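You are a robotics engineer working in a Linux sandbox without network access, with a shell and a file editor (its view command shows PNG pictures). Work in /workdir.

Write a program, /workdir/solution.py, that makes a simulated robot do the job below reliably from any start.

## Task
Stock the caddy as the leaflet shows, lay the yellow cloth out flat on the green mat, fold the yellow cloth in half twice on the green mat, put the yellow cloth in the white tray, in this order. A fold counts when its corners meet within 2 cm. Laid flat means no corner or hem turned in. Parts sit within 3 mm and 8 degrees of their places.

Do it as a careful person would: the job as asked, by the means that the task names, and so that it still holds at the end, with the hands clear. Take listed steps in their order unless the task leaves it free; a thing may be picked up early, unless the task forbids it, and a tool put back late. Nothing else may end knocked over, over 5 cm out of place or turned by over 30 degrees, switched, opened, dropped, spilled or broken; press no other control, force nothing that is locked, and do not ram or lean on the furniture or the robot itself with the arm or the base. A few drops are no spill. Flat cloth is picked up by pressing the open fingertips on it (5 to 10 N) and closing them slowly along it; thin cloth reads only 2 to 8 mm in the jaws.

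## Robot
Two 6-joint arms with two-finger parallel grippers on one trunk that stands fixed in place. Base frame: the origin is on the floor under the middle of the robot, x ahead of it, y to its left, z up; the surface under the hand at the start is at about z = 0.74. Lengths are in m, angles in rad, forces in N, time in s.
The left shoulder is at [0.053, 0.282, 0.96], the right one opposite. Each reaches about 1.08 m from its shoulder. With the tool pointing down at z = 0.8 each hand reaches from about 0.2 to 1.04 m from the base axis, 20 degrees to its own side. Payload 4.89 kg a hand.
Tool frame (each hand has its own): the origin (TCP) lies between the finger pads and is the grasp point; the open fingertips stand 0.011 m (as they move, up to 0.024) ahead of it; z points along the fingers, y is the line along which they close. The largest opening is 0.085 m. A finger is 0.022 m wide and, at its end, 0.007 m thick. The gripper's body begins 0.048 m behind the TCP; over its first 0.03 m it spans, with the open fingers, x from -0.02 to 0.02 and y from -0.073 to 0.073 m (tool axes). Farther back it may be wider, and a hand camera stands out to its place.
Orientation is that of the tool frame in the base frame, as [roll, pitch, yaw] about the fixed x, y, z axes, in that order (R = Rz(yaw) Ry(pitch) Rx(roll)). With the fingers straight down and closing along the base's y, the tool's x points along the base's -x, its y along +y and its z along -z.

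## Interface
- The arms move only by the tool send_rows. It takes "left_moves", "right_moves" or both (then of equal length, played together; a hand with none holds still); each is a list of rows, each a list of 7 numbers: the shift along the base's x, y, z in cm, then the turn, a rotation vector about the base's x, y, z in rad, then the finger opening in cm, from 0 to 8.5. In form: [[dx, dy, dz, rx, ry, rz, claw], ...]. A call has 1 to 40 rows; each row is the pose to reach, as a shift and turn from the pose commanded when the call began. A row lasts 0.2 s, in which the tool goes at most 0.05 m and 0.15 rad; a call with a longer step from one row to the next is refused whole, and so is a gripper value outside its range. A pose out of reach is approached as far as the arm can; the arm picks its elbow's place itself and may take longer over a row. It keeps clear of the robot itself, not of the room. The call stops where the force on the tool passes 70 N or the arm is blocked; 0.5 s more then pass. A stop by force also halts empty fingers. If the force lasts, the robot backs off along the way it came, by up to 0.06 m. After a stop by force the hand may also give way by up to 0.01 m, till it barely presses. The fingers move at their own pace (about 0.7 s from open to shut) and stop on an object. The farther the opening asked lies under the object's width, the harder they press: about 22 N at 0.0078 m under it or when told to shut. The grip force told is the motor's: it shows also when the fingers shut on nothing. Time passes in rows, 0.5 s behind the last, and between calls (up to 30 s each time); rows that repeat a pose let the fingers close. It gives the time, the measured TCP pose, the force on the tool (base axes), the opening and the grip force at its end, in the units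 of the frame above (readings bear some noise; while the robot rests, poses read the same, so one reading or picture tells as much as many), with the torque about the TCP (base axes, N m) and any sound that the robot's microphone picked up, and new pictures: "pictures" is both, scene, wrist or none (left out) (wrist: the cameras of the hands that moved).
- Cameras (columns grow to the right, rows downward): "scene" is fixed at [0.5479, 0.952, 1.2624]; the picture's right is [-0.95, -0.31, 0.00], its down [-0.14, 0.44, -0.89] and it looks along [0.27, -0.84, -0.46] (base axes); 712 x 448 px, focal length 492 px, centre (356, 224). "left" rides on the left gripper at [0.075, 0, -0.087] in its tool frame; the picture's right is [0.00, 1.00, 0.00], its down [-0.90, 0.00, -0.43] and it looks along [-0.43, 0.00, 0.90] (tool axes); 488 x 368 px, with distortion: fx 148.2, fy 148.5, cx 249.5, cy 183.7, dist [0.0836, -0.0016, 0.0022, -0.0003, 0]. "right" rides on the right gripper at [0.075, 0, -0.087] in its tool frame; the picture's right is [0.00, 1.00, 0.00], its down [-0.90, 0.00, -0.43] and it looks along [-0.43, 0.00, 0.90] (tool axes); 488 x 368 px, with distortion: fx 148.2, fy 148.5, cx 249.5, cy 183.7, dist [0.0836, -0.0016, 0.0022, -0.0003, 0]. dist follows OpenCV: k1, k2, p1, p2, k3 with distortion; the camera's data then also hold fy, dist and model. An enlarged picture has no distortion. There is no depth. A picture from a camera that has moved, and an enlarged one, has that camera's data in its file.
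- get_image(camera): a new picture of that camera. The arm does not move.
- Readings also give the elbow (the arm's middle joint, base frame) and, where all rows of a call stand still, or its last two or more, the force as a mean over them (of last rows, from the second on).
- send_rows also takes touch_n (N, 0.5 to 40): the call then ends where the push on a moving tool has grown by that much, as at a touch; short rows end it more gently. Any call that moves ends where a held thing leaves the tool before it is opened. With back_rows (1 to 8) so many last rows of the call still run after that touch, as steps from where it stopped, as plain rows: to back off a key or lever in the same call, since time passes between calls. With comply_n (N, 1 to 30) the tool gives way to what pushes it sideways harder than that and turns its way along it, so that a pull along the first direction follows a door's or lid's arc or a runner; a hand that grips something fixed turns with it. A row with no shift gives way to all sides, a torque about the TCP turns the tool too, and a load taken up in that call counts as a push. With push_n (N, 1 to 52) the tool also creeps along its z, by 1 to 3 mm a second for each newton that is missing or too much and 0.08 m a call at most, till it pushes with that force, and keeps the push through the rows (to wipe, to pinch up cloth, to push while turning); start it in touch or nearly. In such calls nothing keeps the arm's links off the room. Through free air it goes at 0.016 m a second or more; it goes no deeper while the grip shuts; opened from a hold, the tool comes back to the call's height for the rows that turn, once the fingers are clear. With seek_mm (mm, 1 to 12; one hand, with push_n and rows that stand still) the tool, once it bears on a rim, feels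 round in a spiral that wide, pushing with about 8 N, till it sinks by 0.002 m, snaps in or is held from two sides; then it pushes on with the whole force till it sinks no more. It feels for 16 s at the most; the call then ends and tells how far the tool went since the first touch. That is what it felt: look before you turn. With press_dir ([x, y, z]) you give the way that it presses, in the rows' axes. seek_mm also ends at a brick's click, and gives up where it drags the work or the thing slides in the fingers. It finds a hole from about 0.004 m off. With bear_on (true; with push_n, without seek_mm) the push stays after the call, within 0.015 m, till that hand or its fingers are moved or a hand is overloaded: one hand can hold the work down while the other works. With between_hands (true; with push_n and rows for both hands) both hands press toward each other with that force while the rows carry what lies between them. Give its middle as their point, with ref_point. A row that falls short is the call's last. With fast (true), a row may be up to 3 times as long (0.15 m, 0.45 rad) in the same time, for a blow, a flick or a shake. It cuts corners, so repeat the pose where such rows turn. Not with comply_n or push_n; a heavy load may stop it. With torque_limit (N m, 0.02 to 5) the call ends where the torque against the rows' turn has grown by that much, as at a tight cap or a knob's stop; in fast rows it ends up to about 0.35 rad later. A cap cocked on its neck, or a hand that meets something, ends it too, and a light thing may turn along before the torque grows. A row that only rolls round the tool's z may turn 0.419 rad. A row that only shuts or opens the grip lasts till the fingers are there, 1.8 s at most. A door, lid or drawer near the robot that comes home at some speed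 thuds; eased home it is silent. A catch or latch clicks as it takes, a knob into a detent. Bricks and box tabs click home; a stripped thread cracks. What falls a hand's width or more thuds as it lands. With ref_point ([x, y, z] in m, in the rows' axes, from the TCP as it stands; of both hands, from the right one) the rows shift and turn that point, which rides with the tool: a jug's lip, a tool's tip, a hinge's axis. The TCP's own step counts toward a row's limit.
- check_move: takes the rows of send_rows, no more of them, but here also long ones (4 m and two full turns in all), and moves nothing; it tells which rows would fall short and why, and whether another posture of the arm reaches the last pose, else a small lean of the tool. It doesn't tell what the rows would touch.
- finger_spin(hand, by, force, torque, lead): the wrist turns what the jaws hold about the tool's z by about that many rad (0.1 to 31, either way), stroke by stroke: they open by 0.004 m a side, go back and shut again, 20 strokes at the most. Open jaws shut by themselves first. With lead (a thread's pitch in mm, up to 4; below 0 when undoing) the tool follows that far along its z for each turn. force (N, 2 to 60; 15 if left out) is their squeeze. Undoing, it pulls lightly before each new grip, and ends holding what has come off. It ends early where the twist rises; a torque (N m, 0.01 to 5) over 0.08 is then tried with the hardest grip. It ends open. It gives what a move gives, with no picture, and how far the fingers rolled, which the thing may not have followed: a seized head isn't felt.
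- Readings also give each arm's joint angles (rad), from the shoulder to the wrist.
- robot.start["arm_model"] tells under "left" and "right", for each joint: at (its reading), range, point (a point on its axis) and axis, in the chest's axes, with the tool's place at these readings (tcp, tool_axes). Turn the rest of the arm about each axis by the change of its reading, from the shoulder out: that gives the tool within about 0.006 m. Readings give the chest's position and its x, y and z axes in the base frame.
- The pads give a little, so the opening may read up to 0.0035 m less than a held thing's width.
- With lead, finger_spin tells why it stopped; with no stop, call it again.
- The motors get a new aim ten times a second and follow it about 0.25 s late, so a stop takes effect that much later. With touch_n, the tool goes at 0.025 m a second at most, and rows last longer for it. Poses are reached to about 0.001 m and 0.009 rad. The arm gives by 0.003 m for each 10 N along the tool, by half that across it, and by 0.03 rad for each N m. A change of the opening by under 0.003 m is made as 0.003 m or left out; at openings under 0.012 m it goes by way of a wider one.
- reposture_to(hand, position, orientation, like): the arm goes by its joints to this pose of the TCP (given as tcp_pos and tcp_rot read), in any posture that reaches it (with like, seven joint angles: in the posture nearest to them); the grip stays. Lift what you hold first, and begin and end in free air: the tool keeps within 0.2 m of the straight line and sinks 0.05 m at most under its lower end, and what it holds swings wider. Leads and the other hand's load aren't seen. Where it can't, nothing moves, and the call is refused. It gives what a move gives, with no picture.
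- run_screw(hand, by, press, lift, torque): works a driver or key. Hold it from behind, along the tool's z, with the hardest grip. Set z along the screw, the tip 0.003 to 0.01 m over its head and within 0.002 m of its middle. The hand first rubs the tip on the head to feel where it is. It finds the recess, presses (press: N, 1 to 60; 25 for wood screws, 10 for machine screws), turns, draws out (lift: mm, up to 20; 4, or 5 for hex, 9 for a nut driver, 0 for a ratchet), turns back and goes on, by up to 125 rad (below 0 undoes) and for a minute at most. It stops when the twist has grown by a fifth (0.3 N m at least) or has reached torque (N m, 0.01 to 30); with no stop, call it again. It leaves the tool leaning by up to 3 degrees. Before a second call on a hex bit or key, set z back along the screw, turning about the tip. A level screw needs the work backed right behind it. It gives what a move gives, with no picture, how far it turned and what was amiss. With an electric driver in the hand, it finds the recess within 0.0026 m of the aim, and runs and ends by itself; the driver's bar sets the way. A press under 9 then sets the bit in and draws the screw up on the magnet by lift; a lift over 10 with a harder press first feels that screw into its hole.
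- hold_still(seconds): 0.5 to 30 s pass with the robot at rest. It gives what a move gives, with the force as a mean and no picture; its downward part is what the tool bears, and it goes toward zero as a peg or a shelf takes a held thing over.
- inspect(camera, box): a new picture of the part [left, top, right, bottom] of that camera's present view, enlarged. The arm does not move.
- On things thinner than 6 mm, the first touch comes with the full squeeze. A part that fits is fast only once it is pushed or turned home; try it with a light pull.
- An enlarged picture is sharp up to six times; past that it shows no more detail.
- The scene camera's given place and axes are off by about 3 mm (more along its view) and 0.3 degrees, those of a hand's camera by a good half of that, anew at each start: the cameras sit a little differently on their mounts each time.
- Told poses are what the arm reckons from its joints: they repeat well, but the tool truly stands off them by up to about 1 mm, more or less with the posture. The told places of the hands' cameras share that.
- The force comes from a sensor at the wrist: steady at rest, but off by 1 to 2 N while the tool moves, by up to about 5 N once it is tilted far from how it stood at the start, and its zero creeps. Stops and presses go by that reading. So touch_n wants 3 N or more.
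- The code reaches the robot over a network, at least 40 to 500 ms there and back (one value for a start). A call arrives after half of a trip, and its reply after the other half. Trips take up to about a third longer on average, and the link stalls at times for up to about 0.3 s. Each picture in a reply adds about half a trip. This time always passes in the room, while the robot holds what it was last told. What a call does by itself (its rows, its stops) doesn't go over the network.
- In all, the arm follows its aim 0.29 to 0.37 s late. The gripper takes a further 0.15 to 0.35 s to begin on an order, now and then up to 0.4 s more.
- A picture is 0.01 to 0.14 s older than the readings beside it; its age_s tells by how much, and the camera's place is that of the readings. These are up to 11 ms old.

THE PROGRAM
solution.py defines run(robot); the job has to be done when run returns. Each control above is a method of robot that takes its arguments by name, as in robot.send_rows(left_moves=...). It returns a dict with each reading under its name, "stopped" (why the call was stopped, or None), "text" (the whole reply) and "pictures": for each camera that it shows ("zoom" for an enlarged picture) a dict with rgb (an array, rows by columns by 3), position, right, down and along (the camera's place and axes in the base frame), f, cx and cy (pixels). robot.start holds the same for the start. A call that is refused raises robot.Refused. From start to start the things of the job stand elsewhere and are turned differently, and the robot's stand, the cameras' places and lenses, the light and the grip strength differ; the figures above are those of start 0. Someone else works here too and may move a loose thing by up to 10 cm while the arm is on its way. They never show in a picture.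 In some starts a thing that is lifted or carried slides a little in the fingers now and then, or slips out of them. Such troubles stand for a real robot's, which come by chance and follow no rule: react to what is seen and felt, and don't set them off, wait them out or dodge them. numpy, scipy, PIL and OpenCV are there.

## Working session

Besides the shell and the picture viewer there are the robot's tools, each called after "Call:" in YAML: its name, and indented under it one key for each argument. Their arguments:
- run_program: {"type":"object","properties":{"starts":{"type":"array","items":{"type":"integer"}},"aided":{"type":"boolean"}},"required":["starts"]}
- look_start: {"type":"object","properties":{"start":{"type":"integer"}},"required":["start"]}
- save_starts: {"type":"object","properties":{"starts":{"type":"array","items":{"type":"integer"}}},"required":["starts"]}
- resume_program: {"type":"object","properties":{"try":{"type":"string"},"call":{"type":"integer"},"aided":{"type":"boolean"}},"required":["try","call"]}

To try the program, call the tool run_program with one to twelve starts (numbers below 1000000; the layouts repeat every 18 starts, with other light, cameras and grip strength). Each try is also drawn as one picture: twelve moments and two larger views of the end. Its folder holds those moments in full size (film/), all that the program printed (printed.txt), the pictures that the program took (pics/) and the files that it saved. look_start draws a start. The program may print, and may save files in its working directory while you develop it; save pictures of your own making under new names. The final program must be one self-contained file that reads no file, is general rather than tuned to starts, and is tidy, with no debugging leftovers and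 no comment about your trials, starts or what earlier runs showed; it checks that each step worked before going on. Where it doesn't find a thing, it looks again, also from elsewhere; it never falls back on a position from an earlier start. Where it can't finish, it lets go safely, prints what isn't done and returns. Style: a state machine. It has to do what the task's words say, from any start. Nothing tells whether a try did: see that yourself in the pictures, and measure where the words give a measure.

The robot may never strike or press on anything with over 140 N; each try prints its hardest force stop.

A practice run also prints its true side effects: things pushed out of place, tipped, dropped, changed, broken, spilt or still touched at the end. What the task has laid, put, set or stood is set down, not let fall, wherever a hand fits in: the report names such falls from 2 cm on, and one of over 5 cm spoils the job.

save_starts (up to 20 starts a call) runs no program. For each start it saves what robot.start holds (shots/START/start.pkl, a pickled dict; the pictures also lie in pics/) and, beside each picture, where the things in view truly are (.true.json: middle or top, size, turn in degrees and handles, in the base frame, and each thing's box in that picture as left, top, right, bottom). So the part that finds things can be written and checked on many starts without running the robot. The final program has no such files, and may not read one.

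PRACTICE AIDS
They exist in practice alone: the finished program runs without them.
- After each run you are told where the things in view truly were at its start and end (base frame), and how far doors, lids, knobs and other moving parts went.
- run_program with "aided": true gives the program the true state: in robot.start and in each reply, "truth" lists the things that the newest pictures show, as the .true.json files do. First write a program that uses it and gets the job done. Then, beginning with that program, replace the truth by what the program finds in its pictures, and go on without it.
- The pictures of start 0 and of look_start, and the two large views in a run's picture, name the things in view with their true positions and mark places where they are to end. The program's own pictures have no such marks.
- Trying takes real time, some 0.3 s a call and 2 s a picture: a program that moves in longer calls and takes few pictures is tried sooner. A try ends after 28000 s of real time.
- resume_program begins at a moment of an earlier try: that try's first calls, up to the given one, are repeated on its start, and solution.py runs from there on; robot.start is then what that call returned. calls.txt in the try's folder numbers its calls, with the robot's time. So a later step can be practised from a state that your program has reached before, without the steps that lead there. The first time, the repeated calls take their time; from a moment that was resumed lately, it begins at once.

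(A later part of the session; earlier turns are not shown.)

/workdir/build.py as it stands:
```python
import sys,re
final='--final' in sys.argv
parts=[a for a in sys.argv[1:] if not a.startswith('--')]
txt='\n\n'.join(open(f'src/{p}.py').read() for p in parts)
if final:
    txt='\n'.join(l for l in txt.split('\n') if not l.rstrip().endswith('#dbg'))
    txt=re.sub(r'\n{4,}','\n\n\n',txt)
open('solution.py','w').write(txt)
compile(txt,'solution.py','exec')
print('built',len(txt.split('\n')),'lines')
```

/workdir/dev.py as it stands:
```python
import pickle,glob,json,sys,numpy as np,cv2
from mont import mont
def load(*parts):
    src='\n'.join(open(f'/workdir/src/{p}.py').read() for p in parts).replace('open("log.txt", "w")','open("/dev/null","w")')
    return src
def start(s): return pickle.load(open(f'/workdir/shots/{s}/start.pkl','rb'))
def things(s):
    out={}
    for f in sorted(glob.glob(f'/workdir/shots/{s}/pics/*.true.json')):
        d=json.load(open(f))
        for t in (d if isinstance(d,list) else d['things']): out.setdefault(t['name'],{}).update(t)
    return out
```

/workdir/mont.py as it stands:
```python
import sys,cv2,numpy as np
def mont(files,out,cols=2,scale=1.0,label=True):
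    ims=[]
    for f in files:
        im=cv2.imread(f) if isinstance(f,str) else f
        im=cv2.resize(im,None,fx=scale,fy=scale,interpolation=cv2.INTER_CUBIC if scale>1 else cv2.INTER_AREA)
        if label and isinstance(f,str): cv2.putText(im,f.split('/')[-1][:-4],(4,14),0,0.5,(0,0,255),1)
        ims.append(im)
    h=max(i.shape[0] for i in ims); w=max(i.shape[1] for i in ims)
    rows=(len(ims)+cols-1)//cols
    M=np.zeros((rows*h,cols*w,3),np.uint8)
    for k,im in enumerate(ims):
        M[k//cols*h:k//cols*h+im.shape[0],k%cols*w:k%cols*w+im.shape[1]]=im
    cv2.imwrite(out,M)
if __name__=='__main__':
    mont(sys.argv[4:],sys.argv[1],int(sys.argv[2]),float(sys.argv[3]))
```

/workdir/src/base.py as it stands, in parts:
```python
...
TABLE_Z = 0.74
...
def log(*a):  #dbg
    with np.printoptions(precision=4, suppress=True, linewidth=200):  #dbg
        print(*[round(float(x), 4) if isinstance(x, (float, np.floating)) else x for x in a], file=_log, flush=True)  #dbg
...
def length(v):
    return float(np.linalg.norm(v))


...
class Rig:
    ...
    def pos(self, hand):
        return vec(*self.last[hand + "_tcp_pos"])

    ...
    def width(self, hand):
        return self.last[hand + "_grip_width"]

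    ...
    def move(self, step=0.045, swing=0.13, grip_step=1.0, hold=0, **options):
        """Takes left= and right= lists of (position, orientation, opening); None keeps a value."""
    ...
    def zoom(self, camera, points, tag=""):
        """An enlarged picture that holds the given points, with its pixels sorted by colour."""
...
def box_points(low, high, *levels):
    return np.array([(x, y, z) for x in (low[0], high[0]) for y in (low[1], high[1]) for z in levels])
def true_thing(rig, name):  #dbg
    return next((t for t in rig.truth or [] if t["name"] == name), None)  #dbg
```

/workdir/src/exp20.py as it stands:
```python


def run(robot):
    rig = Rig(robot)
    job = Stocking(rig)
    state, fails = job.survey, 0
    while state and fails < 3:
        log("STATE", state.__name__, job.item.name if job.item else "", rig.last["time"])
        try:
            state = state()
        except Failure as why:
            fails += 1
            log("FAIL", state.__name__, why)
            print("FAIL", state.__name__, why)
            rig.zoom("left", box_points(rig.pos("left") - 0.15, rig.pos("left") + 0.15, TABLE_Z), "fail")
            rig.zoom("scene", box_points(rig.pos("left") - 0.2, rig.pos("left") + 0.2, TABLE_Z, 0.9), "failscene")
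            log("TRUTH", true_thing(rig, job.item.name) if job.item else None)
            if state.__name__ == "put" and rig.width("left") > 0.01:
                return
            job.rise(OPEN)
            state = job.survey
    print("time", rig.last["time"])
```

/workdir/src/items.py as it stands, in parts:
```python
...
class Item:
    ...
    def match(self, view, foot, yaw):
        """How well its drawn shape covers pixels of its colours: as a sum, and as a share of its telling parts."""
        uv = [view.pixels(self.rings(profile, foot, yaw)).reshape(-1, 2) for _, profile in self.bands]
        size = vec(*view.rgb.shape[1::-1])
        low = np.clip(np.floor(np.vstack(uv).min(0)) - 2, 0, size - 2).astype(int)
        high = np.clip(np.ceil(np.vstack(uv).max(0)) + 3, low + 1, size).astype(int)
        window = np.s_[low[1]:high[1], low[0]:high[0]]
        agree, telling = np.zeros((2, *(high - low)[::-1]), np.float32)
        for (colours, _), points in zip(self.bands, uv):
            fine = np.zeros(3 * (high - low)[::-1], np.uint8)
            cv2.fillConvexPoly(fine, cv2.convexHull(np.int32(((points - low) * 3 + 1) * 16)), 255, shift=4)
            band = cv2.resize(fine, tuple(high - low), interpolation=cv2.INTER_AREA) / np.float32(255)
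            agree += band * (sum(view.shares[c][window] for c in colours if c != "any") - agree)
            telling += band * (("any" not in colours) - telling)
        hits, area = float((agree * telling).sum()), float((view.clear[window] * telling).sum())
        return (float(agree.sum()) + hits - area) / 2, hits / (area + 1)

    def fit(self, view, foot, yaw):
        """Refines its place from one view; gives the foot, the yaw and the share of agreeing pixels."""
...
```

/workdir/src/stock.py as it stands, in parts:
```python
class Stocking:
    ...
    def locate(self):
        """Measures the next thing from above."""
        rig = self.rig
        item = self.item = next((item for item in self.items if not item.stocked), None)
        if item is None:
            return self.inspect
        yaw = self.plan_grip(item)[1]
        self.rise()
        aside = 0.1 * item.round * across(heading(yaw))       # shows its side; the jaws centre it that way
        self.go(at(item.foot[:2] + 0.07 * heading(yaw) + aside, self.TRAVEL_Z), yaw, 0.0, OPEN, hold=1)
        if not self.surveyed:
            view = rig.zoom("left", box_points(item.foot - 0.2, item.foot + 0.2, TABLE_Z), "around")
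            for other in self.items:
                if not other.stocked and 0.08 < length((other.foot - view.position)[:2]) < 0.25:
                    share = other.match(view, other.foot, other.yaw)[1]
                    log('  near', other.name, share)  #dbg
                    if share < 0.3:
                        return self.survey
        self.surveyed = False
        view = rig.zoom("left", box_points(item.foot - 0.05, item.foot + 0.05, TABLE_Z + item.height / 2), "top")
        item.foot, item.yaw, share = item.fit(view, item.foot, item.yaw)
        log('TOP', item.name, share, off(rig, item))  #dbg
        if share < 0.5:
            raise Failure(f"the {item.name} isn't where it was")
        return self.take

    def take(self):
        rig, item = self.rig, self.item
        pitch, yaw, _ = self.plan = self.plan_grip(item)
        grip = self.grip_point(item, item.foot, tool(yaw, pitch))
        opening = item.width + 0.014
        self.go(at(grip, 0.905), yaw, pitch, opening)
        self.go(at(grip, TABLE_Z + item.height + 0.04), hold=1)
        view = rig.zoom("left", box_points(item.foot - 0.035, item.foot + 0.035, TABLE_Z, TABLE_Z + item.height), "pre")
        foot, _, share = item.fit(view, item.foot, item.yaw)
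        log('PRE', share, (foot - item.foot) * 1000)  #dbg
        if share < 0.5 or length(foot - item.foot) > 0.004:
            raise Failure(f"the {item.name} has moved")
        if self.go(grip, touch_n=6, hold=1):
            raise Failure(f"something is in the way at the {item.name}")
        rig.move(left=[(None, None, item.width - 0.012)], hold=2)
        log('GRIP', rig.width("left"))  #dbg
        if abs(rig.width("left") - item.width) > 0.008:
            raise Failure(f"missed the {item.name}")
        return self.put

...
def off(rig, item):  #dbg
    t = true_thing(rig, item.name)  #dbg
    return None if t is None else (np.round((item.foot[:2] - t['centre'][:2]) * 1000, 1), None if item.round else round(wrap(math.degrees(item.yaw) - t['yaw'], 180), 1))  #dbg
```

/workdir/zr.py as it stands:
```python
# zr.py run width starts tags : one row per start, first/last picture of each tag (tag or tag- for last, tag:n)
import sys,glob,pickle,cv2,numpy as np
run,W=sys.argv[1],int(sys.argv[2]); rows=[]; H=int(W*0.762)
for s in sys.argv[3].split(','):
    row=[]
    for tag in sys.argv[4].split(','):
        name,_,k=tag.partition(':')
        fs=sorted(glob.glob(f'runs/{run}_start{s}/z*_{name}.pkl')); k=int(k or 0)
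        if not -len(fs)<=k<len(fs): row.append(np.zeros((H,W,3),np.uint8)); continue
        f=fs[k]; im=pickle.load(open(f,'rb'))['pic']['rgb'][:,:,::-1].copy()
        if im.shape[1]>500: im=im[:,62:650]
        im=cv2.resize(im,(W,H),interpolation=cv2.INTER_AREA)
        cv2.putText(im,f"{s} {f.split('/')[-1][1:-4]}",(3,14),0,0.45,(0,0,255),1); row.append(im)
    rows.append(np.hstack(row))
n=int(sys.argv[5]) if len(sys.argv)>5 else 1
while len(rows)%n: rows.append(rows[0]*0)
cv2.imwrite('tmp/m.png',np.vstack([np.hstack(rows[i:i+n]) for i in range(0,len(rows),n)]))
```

```bash
cd /workdir && for s in 0 2 5 6; do echo "== $s"; grep -h -E "TOP|PRE|GRIP|DOWN|SEEK|FAIL|CHECK|STATE survey|near .* 0\.[0-3]" runs/029_start$s/log.txt | cut -c1-70 | sed 's/array//; s/, None//' | tr '\n' ' ' | sed 's/TOP/\nTOP/g; s/CHECK air/\nCHECK air/'; echo; done | cut -c1-420
```

```text
== 0
STATE survey  0.0 
TOP air blower 0.9403 (([0.7, 1. ])) PRE 0.9509 [ 0.4093 -0.2606  0.    ] GRIP 0.0456 DOWN 0.7483 [1.5 1.1 2.2]   near lens brush 0.0 STATE survey acetone dropper 51.4 
TOP acetone dropper 0.7688 (([0.9, 0.1])) PRE 0.878 [-0.2964  0.91    0.    ] GRIP 0.0316 DOWN 0.7669 [ 1.7 -0.1 -0.3] SEEK 0.7481 [1.7013 0.9653 0.    ]   near inspection loupe 0.0 STATE survey alcohol dropper 94.1 
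TOP alcohol dropper 0.8841 (([ 0.6, -1. ])) PRE 0.9051 [-0.1191  0.8257  0.    ] GRIP 0.0316 DOWN 0.7485 [ 0.4 -0.5  1. ]   near lens tissue pack 0.0 STATE survey swab tube 128.2 
TOP swab tube 0.8095 (([ 1.1, -0.2])) PRE 0.8766 [-0.8723  0.7066  0.    ] GRIP 0.0248 DOWN 0.7673 [ 0.7 -0.2  0.7] SEEK 0.7483 [ 2.6819 -1.3811  0.    ] 
TOP inspection loupe 0.5815 (([0.9, 2.1])) PRE 0.674 [-0.4679 -1.7763  0.    ] GRIP 0.0323 DOWN 0.7483 [ 0.4 -0.1  1.1] 
TOP lens tissue pack 0.9862 (([0.6, 0.1]), 0.8) PRE 0.9758 [0.2408 0.7344 0.    ] GRIP 0.0196 DOWN 0.7482 [0.  1.  1.9] 
TOP finger cot tub 0.8091 (([1.2, 2.1])) PRE 0.8662 [-0.8895 -1.0364  0.    ] GRIP 0.0316 DOWN 0.7485 [0.7 0.6 1.3] 
TOP lens brush 0.8335 (([1.5, 0.8])) PRE 0.8979 [-0.1968  0.1375  0.    ] GRIP 0.0209 DOWN 0.7473 [0.  0.3 1.5] 
CHECK air blower 0.8397 (([ 1.2, -0.5])) {'name': 'air blow CHECK acetone dropper 0.8252 (([ 0.4, -1.7])) {'name': 'ace CHECK alcohol dropper 0.8952 (([ 1.4, -0.8])) {'name': 'alc CHECK swab tube 0.6817 (([-0.6,  0.3])) {'name': 'swab tube CHECK inspection loupe 0.7825 (([1.6, 0.2])) {'name': 'insp CHECK lens tissue pack 0.9629 (([-0.4, -0.4]), 0.2) {'name': 'len CHECK finger cot tub 0.8009 (([0.6, 0.2])) {'name': 'f
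== 2
STATE survey  0.0 
TOP air blower 0.9435 (([ 1.1, -0.6])) PRE 0.9516 [0.4443 0.2965 0.    ] GRIP 0.0451 DOWN 0.749 [-3.3  1.  -0.3]   near lens tissue pack 0.0 STATE survey acetone dropper 63.6 
TOP acetone dropper 0.7783 (([ 1.9, -0.7])) PRE 0.908 [-0.0726 -0.3497  0.    ] GRIP 0.0317 DOWN 0.7486 [0.8 0.2 0.8] 
TOP alcohol dropper 0.8812 (([ 1.3, -0.9])) PRE 0.8859 [ 0.4365 -0.4236  0.    ] GRIP 0.0317 DOWN 0.7482 [0.  0.5 0.5]   near lens tissue pack 0.0 STATE survey swab tube 141.9 
TOP swab tube 0.8469 (([ 1.5, -0.1])) PRE 0.875 [-0.7458 -0.0621  0.    ] GRIP 0.025 DOWN 0.748 [0.  0.2 0.4] 
TOP inspection loupe 0.7142 (([1.5, 0.7])) PRE 0.8065 [-1.3733 -1.1033  0.    ] GRIP 0.032 DOWN 0.7481 [0.8 0.4 1. ] 
TOP lens tissue pack 0.9853 (([ 1.3, -0.8]), -0.7) PRE 0.9796 [-0.1365  0.1484  0.    ] GRIP 0.0195 DOWN 0.7519 [0.3 0.8 1.1] 
TOP finger cot tub 0.8762 (([1. , 1.1])) PRE 0.8908 [-1.1413 -1.2262  0.    ] GRIP 0.0317 DOWN 0.7484 [1.  1.6 0.9] 
TOP lens brush 0.879 (([ 1.3, -0.4])) PRE 0.9344 [0.3724 0.5176 0.    ] GRIP 0.0208 DOWN 0.748 [0.3 1.1 0.7] 
CHECK air blower 0.8639 (([ 0.4, -0.4])) {'name': 'air blow CHECK acetone dropper 0.8115 (([ 1.3, -1.6])) {'name': 'ace CHECK alcohol dropper 0.8729 (([ 1.3, -1.6])) {'name': 'alc CHECK swab tube 0.6514 (([ 0.3, -0.5])) {'name': 'swab tube CHECK inspection loupe 0.7684 (([ 1. , -0.6])) {'name': 'in CHECK lens tissue pack 0.9623 (([ 0.4, -2.1]), -0.0) {'name': 'le CHECK finger cot tub 0.8568 (([0.1, 0.2])) {'name': 'f
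== 5
STATE survey  0.0 
TOP air blower 0.9491 (([1. , 0.6])) PRE 0.9605 [-0.3819  0.5243  0.    ] GRIP 0.0446 DOWN 0.7499 [2.4 1.5 0. ] 
TOP acetone dropper 0.8215 (([0.2, 0.3])) PRE 0.9091 [0.2149 0.4647 0.    ] GRIP 0.0317 DOWN 0.7475 [1.5 0.9 0.4] 
TOP alcohol dropper 0.921 (([ 0.4, -0.4])) PRE 0.9359 [0.1451 0.9681 0.    ] GRIP 0.0317 DOWN 0.7477 [0.9 0.3 0.2]   near lens brush 0.0 STATE survey swab tube 105.2 
TOP swab tube 0.9004 (([0.3, 0.5])) PRE 0.9202 [-0.5221 -0.2947  0.    ] GRIP 0.0261 DOWN 0.7481 [1.6 0.7 0.8] 
TOP inspection loupe 0.7497 (([-0. ,  1.5])) PRE 0.7822 [-0.293  -0.8984  0.    ] GRIP 0.0323 DOWN 0.7483 [ 0.7 -0.5  0.1]   near lens brush 0.0 STATE survey lens tissue pack 166.1 
TOP lens tissue pack 0.9892 (([0.7, 1.1]), -0.3) PRE 0.9799 [-0.2898 -0.106   0.    ] GRIP 0.0195 DOWN 0.7479 [ 0.9 -0.1  0.9] 
TOP finger cot tub 0.8491 (([0.2, 1.1])) PRE 0.8826 [-0.8361 -0.7922  0.    ] GRIP 0.0317 DOWN 0.7487 [ 0.7 -0.7  1.1] 
TOP lens brush 0.9158 (([ 0.3, -0.5])) PRE 0.9463 [0.3209 0.6383 0.    ] GRIP 0.0205 DOWN 0.7478 [-0.5 -0.6  4.2] 
CHECK air blower 0.8647 (([-0.2, -0.6])) {'name': 'air blow CHECK acetone dropper 0.8247 (([-0.3,  1.4])) {'name': 'ace CHECK alcohol dropper 0.8727 (([-0.2,  1.2])) {'name': 'alc CHECK swab tube 0.6786 (([-0.1,  1.2])) {'name': 'swab tube CHECK inspection loupe 0.7972 (([ 0.7, -0.4])) {'name': 'in CHECK lens tissue pack 0.9509 (([-1.3,  1.6]), -0.8) {'name': 'le CHECK finger cot tub 0.7861 (([0.8, 0.3])) {'name': 'f
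== 6
STATE survey  0.0 
TOP air blower 0.9476 (([ 0.4, -0.5])) PRE 0.9545 [ 0.0558 -0.0225  0.    ] GRIP 0.0453 DOWN 0.7491 [ 2.7 -0.4 -0.1] 
TOP acetone dropper 0.8321 (([ 0.3, -0.1])) PRE 0.9287 [ 0.1418 -0.7371  0.    ] GRIP 0.0315 DOWN 0.7484 [ 0.7 -0.2  0.7] 
TOP alcohol dropper 0.9007 (([ 0.6, -0.1])) PRE 0.9138 [ 0.4299 -0.4334  0.    ] GRIP 0.0315 DOWN 0.7483 [ 0.1 -0.5  0.9] 
TOP swab tube 0.8113 (([ 0.9, -1.1])) PRE 0.8828 [-0.5325 -0.1766  0.    ] GRIP 0.0248 DOWN 0.7481 [0.4 0.2 1. ] 
TOP inspection loupe 0.583 (([0.1, 1. ])) PRE 0.7303 [-0.0482 -2.0668  0.    ] GRIP 0.0329 DOWN 0.7484 [ 0.6 -0.1  0.3] 
TOP lens tissue pack 0.9862 (([ 0.9, -0. ]), -0.0) PRE 0.9802 [-0.1134 -0.4679  0.    ] GRIP 0.0196 DOWN 0.7481 [ 0.1 -0.3  1.4] 
TOP finger cot tub 0.846 (([0.6, 1. ])) PRE 0.8667 [-0.5367 -1.9872  0.    ] GRIP 0.0315 DOWN 0.7475 [-0.6 -0.6  3.6] 
TOP lens brush 0.845 (([ 0.4, -0.9])) PRE 0.9378 [0.4277 0.495  0.    ] GRIP 0.0207 DOWN 0.7473 [ 0.6 -0.5  0.3] 
CHECK air blower 0.8768 (([ 0.5, -0.3])) {'name': 'air blow CHECK acetone dropper 0.844 (([0.3, 0.6])) {'name': 'aceton CHECK alcohol dropper 0.8543 (([0.4, 0.9])) {'name': 'alcoh CHECK swab tube 0.6236 (([-1.3, -1.5])) {'name': 'swab tube CHECK inspection loupe 0.788 (([ 1. , -0.1])) {'name': 'ins CHECK lens tissue pack 0.9531 (([-0.1, -0.6]), -0.0) {'name': 'le CHECK finger cot tub 0.7924 (([0.1, 0.5])) {'name': 'f
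```

View /workdir/runs/029_start0/film.png

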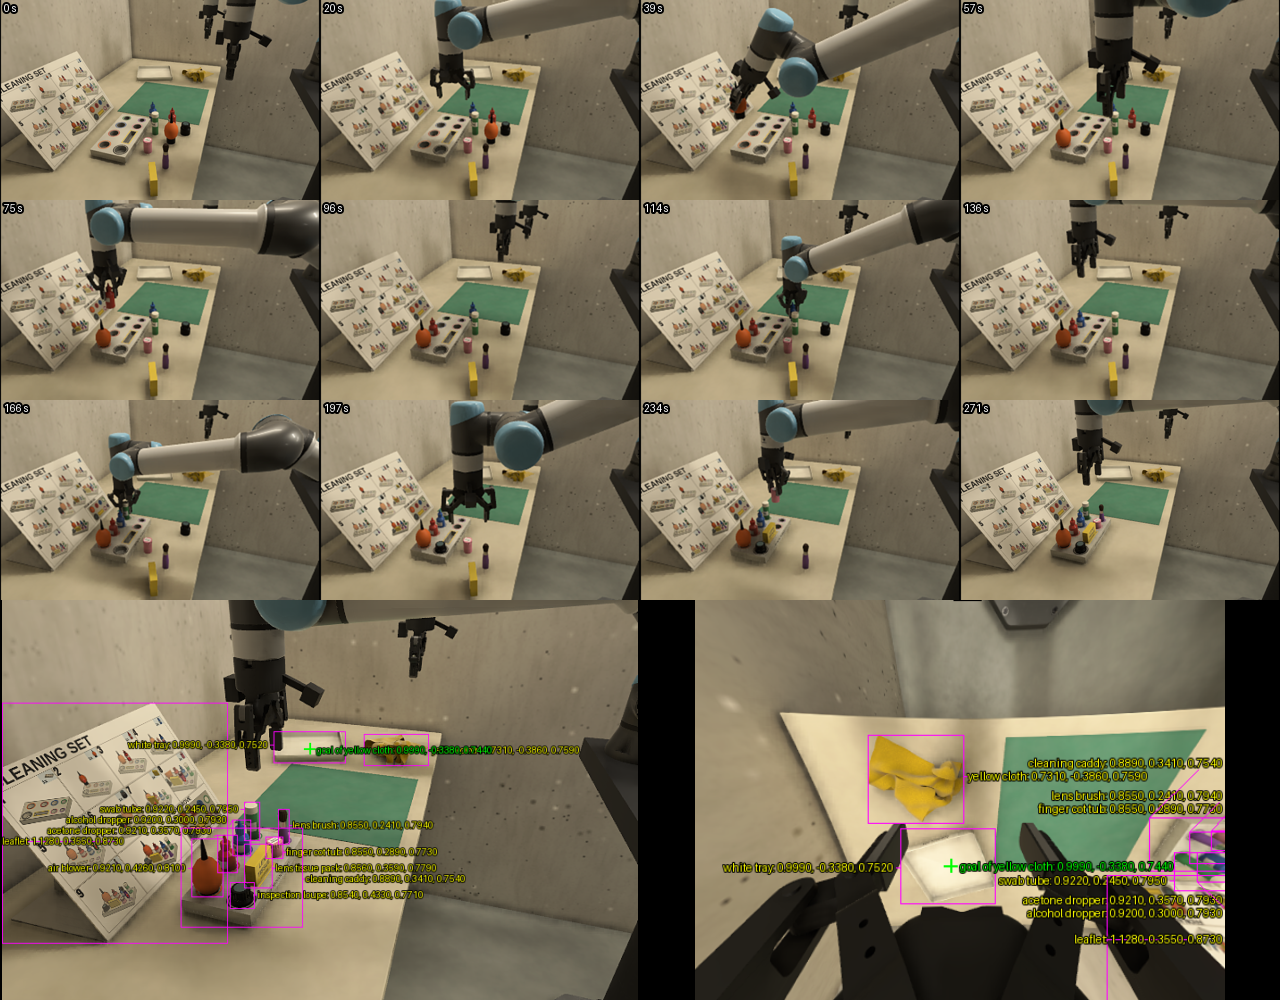

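```bash
cd /workdir; python3 - <<'EOF'
import json,glob
for f in sorted(glob.glob('start0/pics/*.json'))[:8]:
    d=json.load(open(f)); print(f, list(d.keys()) if isinstance(d,dict) else len(d))
import dev
T=dev.things(0)
for k in ('lens tissue pack','lens brush','yellow cloth','white tray'): print(T[k])
print(T.keys())
EOF
python3 zr.py 029 380 0,2,5,6 pre:5,hover:5,stocked,around:0
```

```text
start0/pics/000_left.json ['position', 'right', 'down', 'along', 'f', 'cx', 'cy', 'fy', 'dist', 'model', 'age_s']
start0/pics/000_right.json ['position', 'right', 'down', 'along', 'f', 'cx', 'cy', 'fy', 'dist', 'model', 'age_s']
start0/pics/000_scene.json ['position', 'right', 'down', 'along', 'f', 'cx', 'cy', 'age_s']
{'name': 'lens tissue pack', 'centre': [0.709, 0.521, 0.771], 'size': [0.07, 0.02, 0.062], 'yaw': 114.0, 'tilt': 0, 'foot_top_z': [0.74, 0.802], 'box': [330, 362, 351, 441]}
{'name': 'lens brush', 'centre': [0.696, 0.436, 0.786], 'size': [0.021, 0.021, 0.092], 'yaw': -100.0, 'tilt': 0, 'foot_top_z': [0.74, 0.832], 'box': [361, 321, 376, 379]}
{'name': 'yellow cloth', 'centre': [0.731, -0.386, 0.759], 'corners': [[0.683, -0.299, 0.743], [0.627, -0.472, 0.741], [0.72, -0.513, 0.747], [0.829, -0.4, 0.756]], 'top_z': 0.799, 'own_corners': [[0.697, -0.3, 0.741], [0.743, -0.351, 0.741], [0.735, -0.356, 0.778], [0.627, -0.472, 0.741]], 'lies_open': 0.29, 'box': [405, 150, 477, 185]}
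{'name': 'white tray', 'top': [0.999, -0.338, 0.744], 'size': [0.22, 0.22, 0.025], 'yaw': -70.0, 'centre': [0.999, -0.338, 0.752], 'tilt': 0, 'foot_top_z': [0.74, 0.765], 'box': [304, 147, 384, 182]}
dict_keys(['air blower', 'acetone dropper', 'alcohol dropper', 'swab tube', 'inspection loupe', 'lens tissue pack', 'finger cot tub', 'lens brush', 'yellow cloth', 'green mat', 'white tray', 'cleaning caddy'])
```

View /workdir/tmp/m.png

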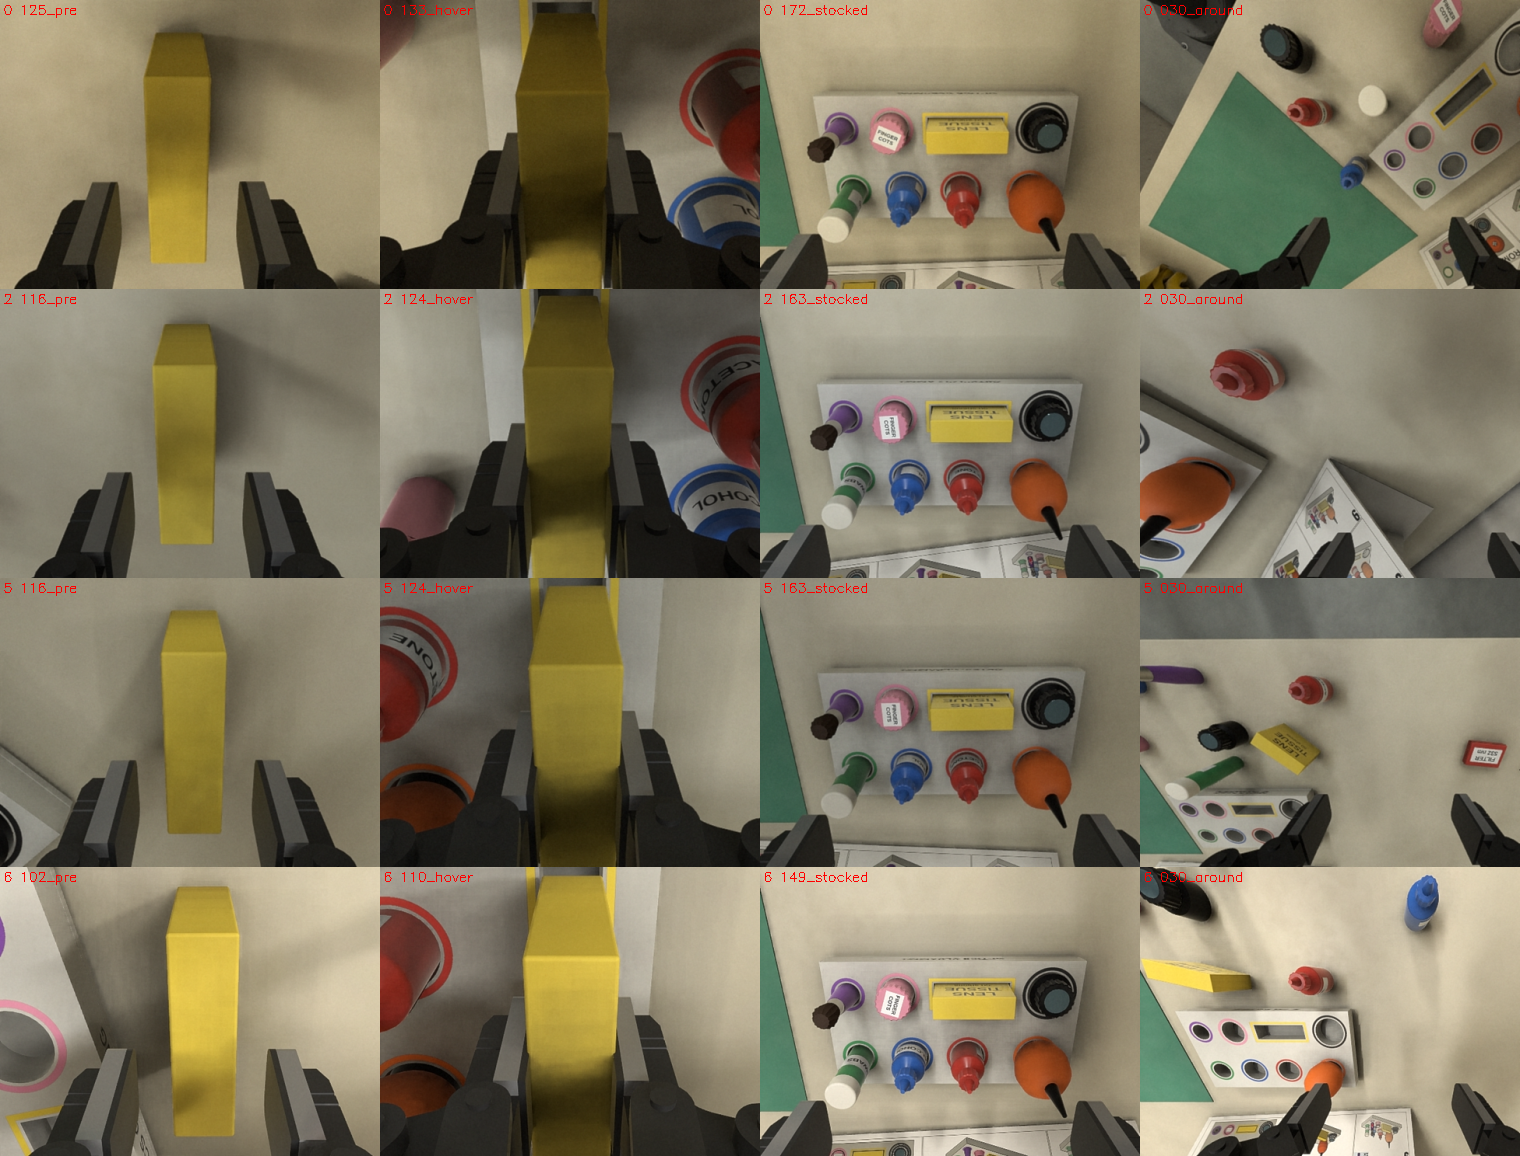

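```bash
cd /workdir && for s in 0 2; do grep -h -E "HOVER" runs/029_start$s/log.txt | sed "s/'size': [^]]*],//" | cut -c1-200; done; grep -n -A14 "STATE put air" runs/029_start2/log.txt | cut -c1-220; grep -A16 "STATE put aceto" runs/029_start0/log.txt | cut -c1-320
```

```text
HOVER {'name': 'air blower', 'centre': [0.921, 0.426, 0.842],  'yaw': -87.0, 'tilt': 0, 'foot_top_z': [0.779, 0.905]} [0.9222 0.4255 0.768 ]
HOVER {'name': 'acetone dropper', 'centre': [0.92, 0.357, 0.825],  'yaw': 82.0, 'tilt': 0, 'foot_top_z': [0.78, 0.87]} [0.9214 0.3553 0.768 ]
HOVER {'name': 'alcohol dropper', 'centre': [0.921, 0.301, 0.824],  'yaw': 103.0, 'tilt': 0, 'foot_top_z': [0.779, 0.869]} [0.9214 0.2992 0.768 ]
HOVER {'name': 'swab tube', 'centre': [0.92, 0.246, 0.827],  'yaw': 130.0, 'tilt': 0, 'foot_top_z': [0.779, 0.875]} [0.9214 0.2453 0.768 ]
HOVER {'name': 'inspection loupe', 'centre': [0.854, 0.434, 0.802],  'yaw': -79.0, 'tilt': 0, 'foot_top_z': [0.779, 0.825]} [0.8556 0.4332 0.768 ]
HOVER {'name': 'lens tissue pack', 'centre': [0.856, 0.359, 0.81],  'yaw': 90.0, 'tilt': 0, 'foot_top_z': [0.779, 0.841]} [0.8556 0.3586 0.768 ]
HOVER {'name': 'finger cot tub', 'centre': [0.855, 0.288, 0.804],  'yaw': 66.0, 'tilt': 0, 'foot_top_z': [0.779, 0.829]} [0.8556 0.2892 0.768 ]
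HOVER {'name': 'lens brush', 'centre': [0.855, 0.24, 0.827],  'yaw': -49.0, 'tilt': 0, 'foot_top_z': [0.781, 0.873]} [0.8553 0.2413 0.768 ]
HOVER {'name': 'air blower', 'centre': [0.922, 0.424, 0.842],  'yaw': 20.0, 'tilt': 1, 'foot_top_z': [0.779, 0.905]} [0.9224 0.4246 0.768 ]
HOVER {'name': 'acetone dropper', 'centre': [0.921, 0.356, 0.825],  'yaw': -122.0, 'tilt': 0, 'foot_top_z': [0.78, 0.87]} [0.9223 0.3544 0.768 ]
HOVER {'name': 'alcohol dropper', 'centre': [0.921, 0.299, 0.825],  'yaw': 168.0, 'tilt': 0, 'foot_top_z': [0.78, 0.87]} [0.9223 0.2974 0.768 ]
HOVER {'name': 'swab tube', 'centre': [0.921, 0.245, 0.828],  'yaw': -135.0, 'tilt': 0, 'foot_top_z': [0.78, 0.875]} [0.9223 0.2435 0.768 ]
HOVER {'name': 'inspection loupe', 'centre': [0.856, 0.432, 0.802],  'yaw': 76.0, 'tilt': 0, 'foot_top_z': [0.779, 0.825]} [0.857  0.4314 0.768 ]
HOVER {'name': 'lens tissue pack', 'centre': [0.857, 0.359, 0.806],  'yaw': 90.0, 'tilt': 0, 'foot_top_z': [0.775, 0.838]} [0.8574 0.3569 0.768 ]
HOVER {'name': 'finger cot tub', 'centre': [0.856, 0.287, 0.804],  'yaw': 3.0, 'tilt': 0, 'foot_top_z': [0.779, 0.829]} [0.8571 0.2872 0.768 ]
HOVER {'name': 'lens brush', 'centre': [0.857, 0.238, 0.826],  'yaw': -44.0, 'tilt': 1, 'foot_top_z': [0.78, 0.873]} [0.8571 0.2392 0.768 ]
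37:STATE put air blower 43.1
38-  #20 t=45.2 l:[0.6706, 0.2966, 0.9424] F[-2.8, 0.4, -1.5] w0.0451 g12.9
39-  #21 t=48.0 l:[0.9151, 0.4223, 0.9421] F[-2.7, 1.0, -2.0] w0.0451 g13.1
40-  #22 zoom left rings
41-RINGS 6 [0.5062 0.7099 0.    ] 0.0034
42-  #23 t=50.6 l:[0.9161, 0.4225, 0.8887] F[-2.8, 0.4, -1.8] w0.0451 g12.8
43-  #24 t=52.2 l:[0.9166, 0.4226, 0.8404] F[-2.5, 0.8, -1.8] w0.0451 g12.7
44-  #25 zoom left hover
45-HOVER {'name': 'air blower', 'centre': [0.922, 0.424, 0.842], 'size': [0.052, 0.052, 0.125], 'yaw': 20.0, 'tilt': 1, 'foot_top_z': [0.779, 0.905]} [0.9224 0.4246 0.768 ]
46-  #26 t=56.5 l:[0.9167, 0.4231, 0.8095] F[-3.3, 1.0, -0.3] w0.0451 g13.4 stopped in row 12 (left hand): the force on the tool changed by as much as was asked; the commanded pose now lies on the row's line, as far alon
47-DOWN 0.749 [-3.3  1.  -0.3]
48-  #27 t=58.4 l:[0.9167, 0.4231, 0.8095] F[-3.4, 1.0, -1.3] w0.0602 g0.0
49-  #28 t=60.1 l:[0.9169, 0.4225, 0.9294] F[-3.0, 0.3, -1.9] w0.0602 g0.0
50-STATE locate air blower 60.1
51-PLAN acetone dropper 0.012 [ 0.   -0.75 -0.75]
STATE put acetone dropper 71.2
  #44 t=72.9 l:[0.7369, 0.2056, 0.9365] F[0.1, 0.5, 0.3] w0.0316 g21.6
  #45 t=75.2 l:[0.9223, 0.3553, 0.9375] F[0.6, 0.1, -0.6] w0.0316 g22.0
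  #46 zoom left rings
RINGS 7 [-0.8689 -0.3154  0.    ] 0.0038
  #47 t=76.8 l:[0.9218, 0.3553, 0.8831] F[-0.7, 0.5, 0.5] w0.0316 g21.9
  #48 t=78.0 l:[0.9209, 0.3558, 0.8354] F[0.3, 0.4, -0.3] w0.0316 g21.9
  #49 zoom left hover
HOVER {'name': 'acetone dropper', 'centre': [0.92, 0.357, 0.825], 'size': [0.032, 0.032, 0.09], 'yaw': 82.0, 'tilt': 0, 'foot_top_z': [0.78, 0.87]} [0.9214 0.3553 0.768 ]
  #50 t=80.3 l:[0.9214, 0.3552, 0.8222] F[1.7, -0.1, -0.3] w0.0316 g21.9 stopped in row 8 (left hand): the force on the tool changed by as much as was asked; the commanded pose now lies on the row's line, as far along as th
DOWN 0.7669 [ 1.7 -0.1 -0.3]
  #51 t=89.3 l:[0.9231, 0.3563, 0.8034] F[0.9, 0.3, 1.3] w0.0316 g21.7 the left tool went since the first touch: [0.0016, 0.0011, 0.0002] stopped in row 5 (left hand): it sank and bears again, or is held from two sides; the commanded pose is now the measured one
SEEK 0.7481 [1.7013 0.9653 0.    ]
  #52 t=90.8 l:[0.9229, 0.356, 0.8021] F[0.1, 0.4, 0.2] w0.0405 g0.2
  #53 t=92.2 l:[0.9233, 0.3563, 0.9296] F[-0.5, 0.1, -0.2] w0.0405 g0.0
STATE locate acetone dropper 92.2
PLAN alcohol dropper 0.012 [ 0.   -0.75 -0.75]
```

```bash
cd /workdir && python3 - <<'EOF'
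p='src/items.py'; s=open(p).read()
s=s.replace("hits / (area + 1)\n","(hits + 20) / (area + 20)\n")
open(p,'w').write(s)
p='src/stock.py'; s=open(p).read()
s=s.replace('''        item.foot, item.yaw, share = item.fit(view, item.foot, item.yaw)
        log('TOP', item.name, share, off(rig, item))  #dbg
        if share < 0.5:
''','''        expected = item.foot
        item.foot, item.yaw, share = item.fit(view, item.foot, item.yaw)
        log('TOP', item.name, share, off(rig, item))  #dbg
        if share < 0.45 or length(item.foot - expected) > 0.02:
''')
s=s.replace("if share < 0.5 or length(foot - item.foot) > 0.004:","if share < 0.45 or length(foot - item.foot) > 0.005:")
open(p,'w').write(s)
p='src/exp20.py'; s=open(p).read()
s=s.replace('if state.__name__ == "put" and rig.width("left") > 0.01:\n                return','''if state.__name__ == "put":
                rig.move(left=[(None, None, None)], hold=5); rig.zoom("left", box_points(rig.pos("left") - 0.15, rig.pos("left") + 0.15, TABLE_Z), "fail")
                log("TRUTH", true_thing(rig, job.item.name))
                return''')
open(p,'w').write(s)
EOF
python3 build.py base colour items stock exp20
```

```text
built 759 lines
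```

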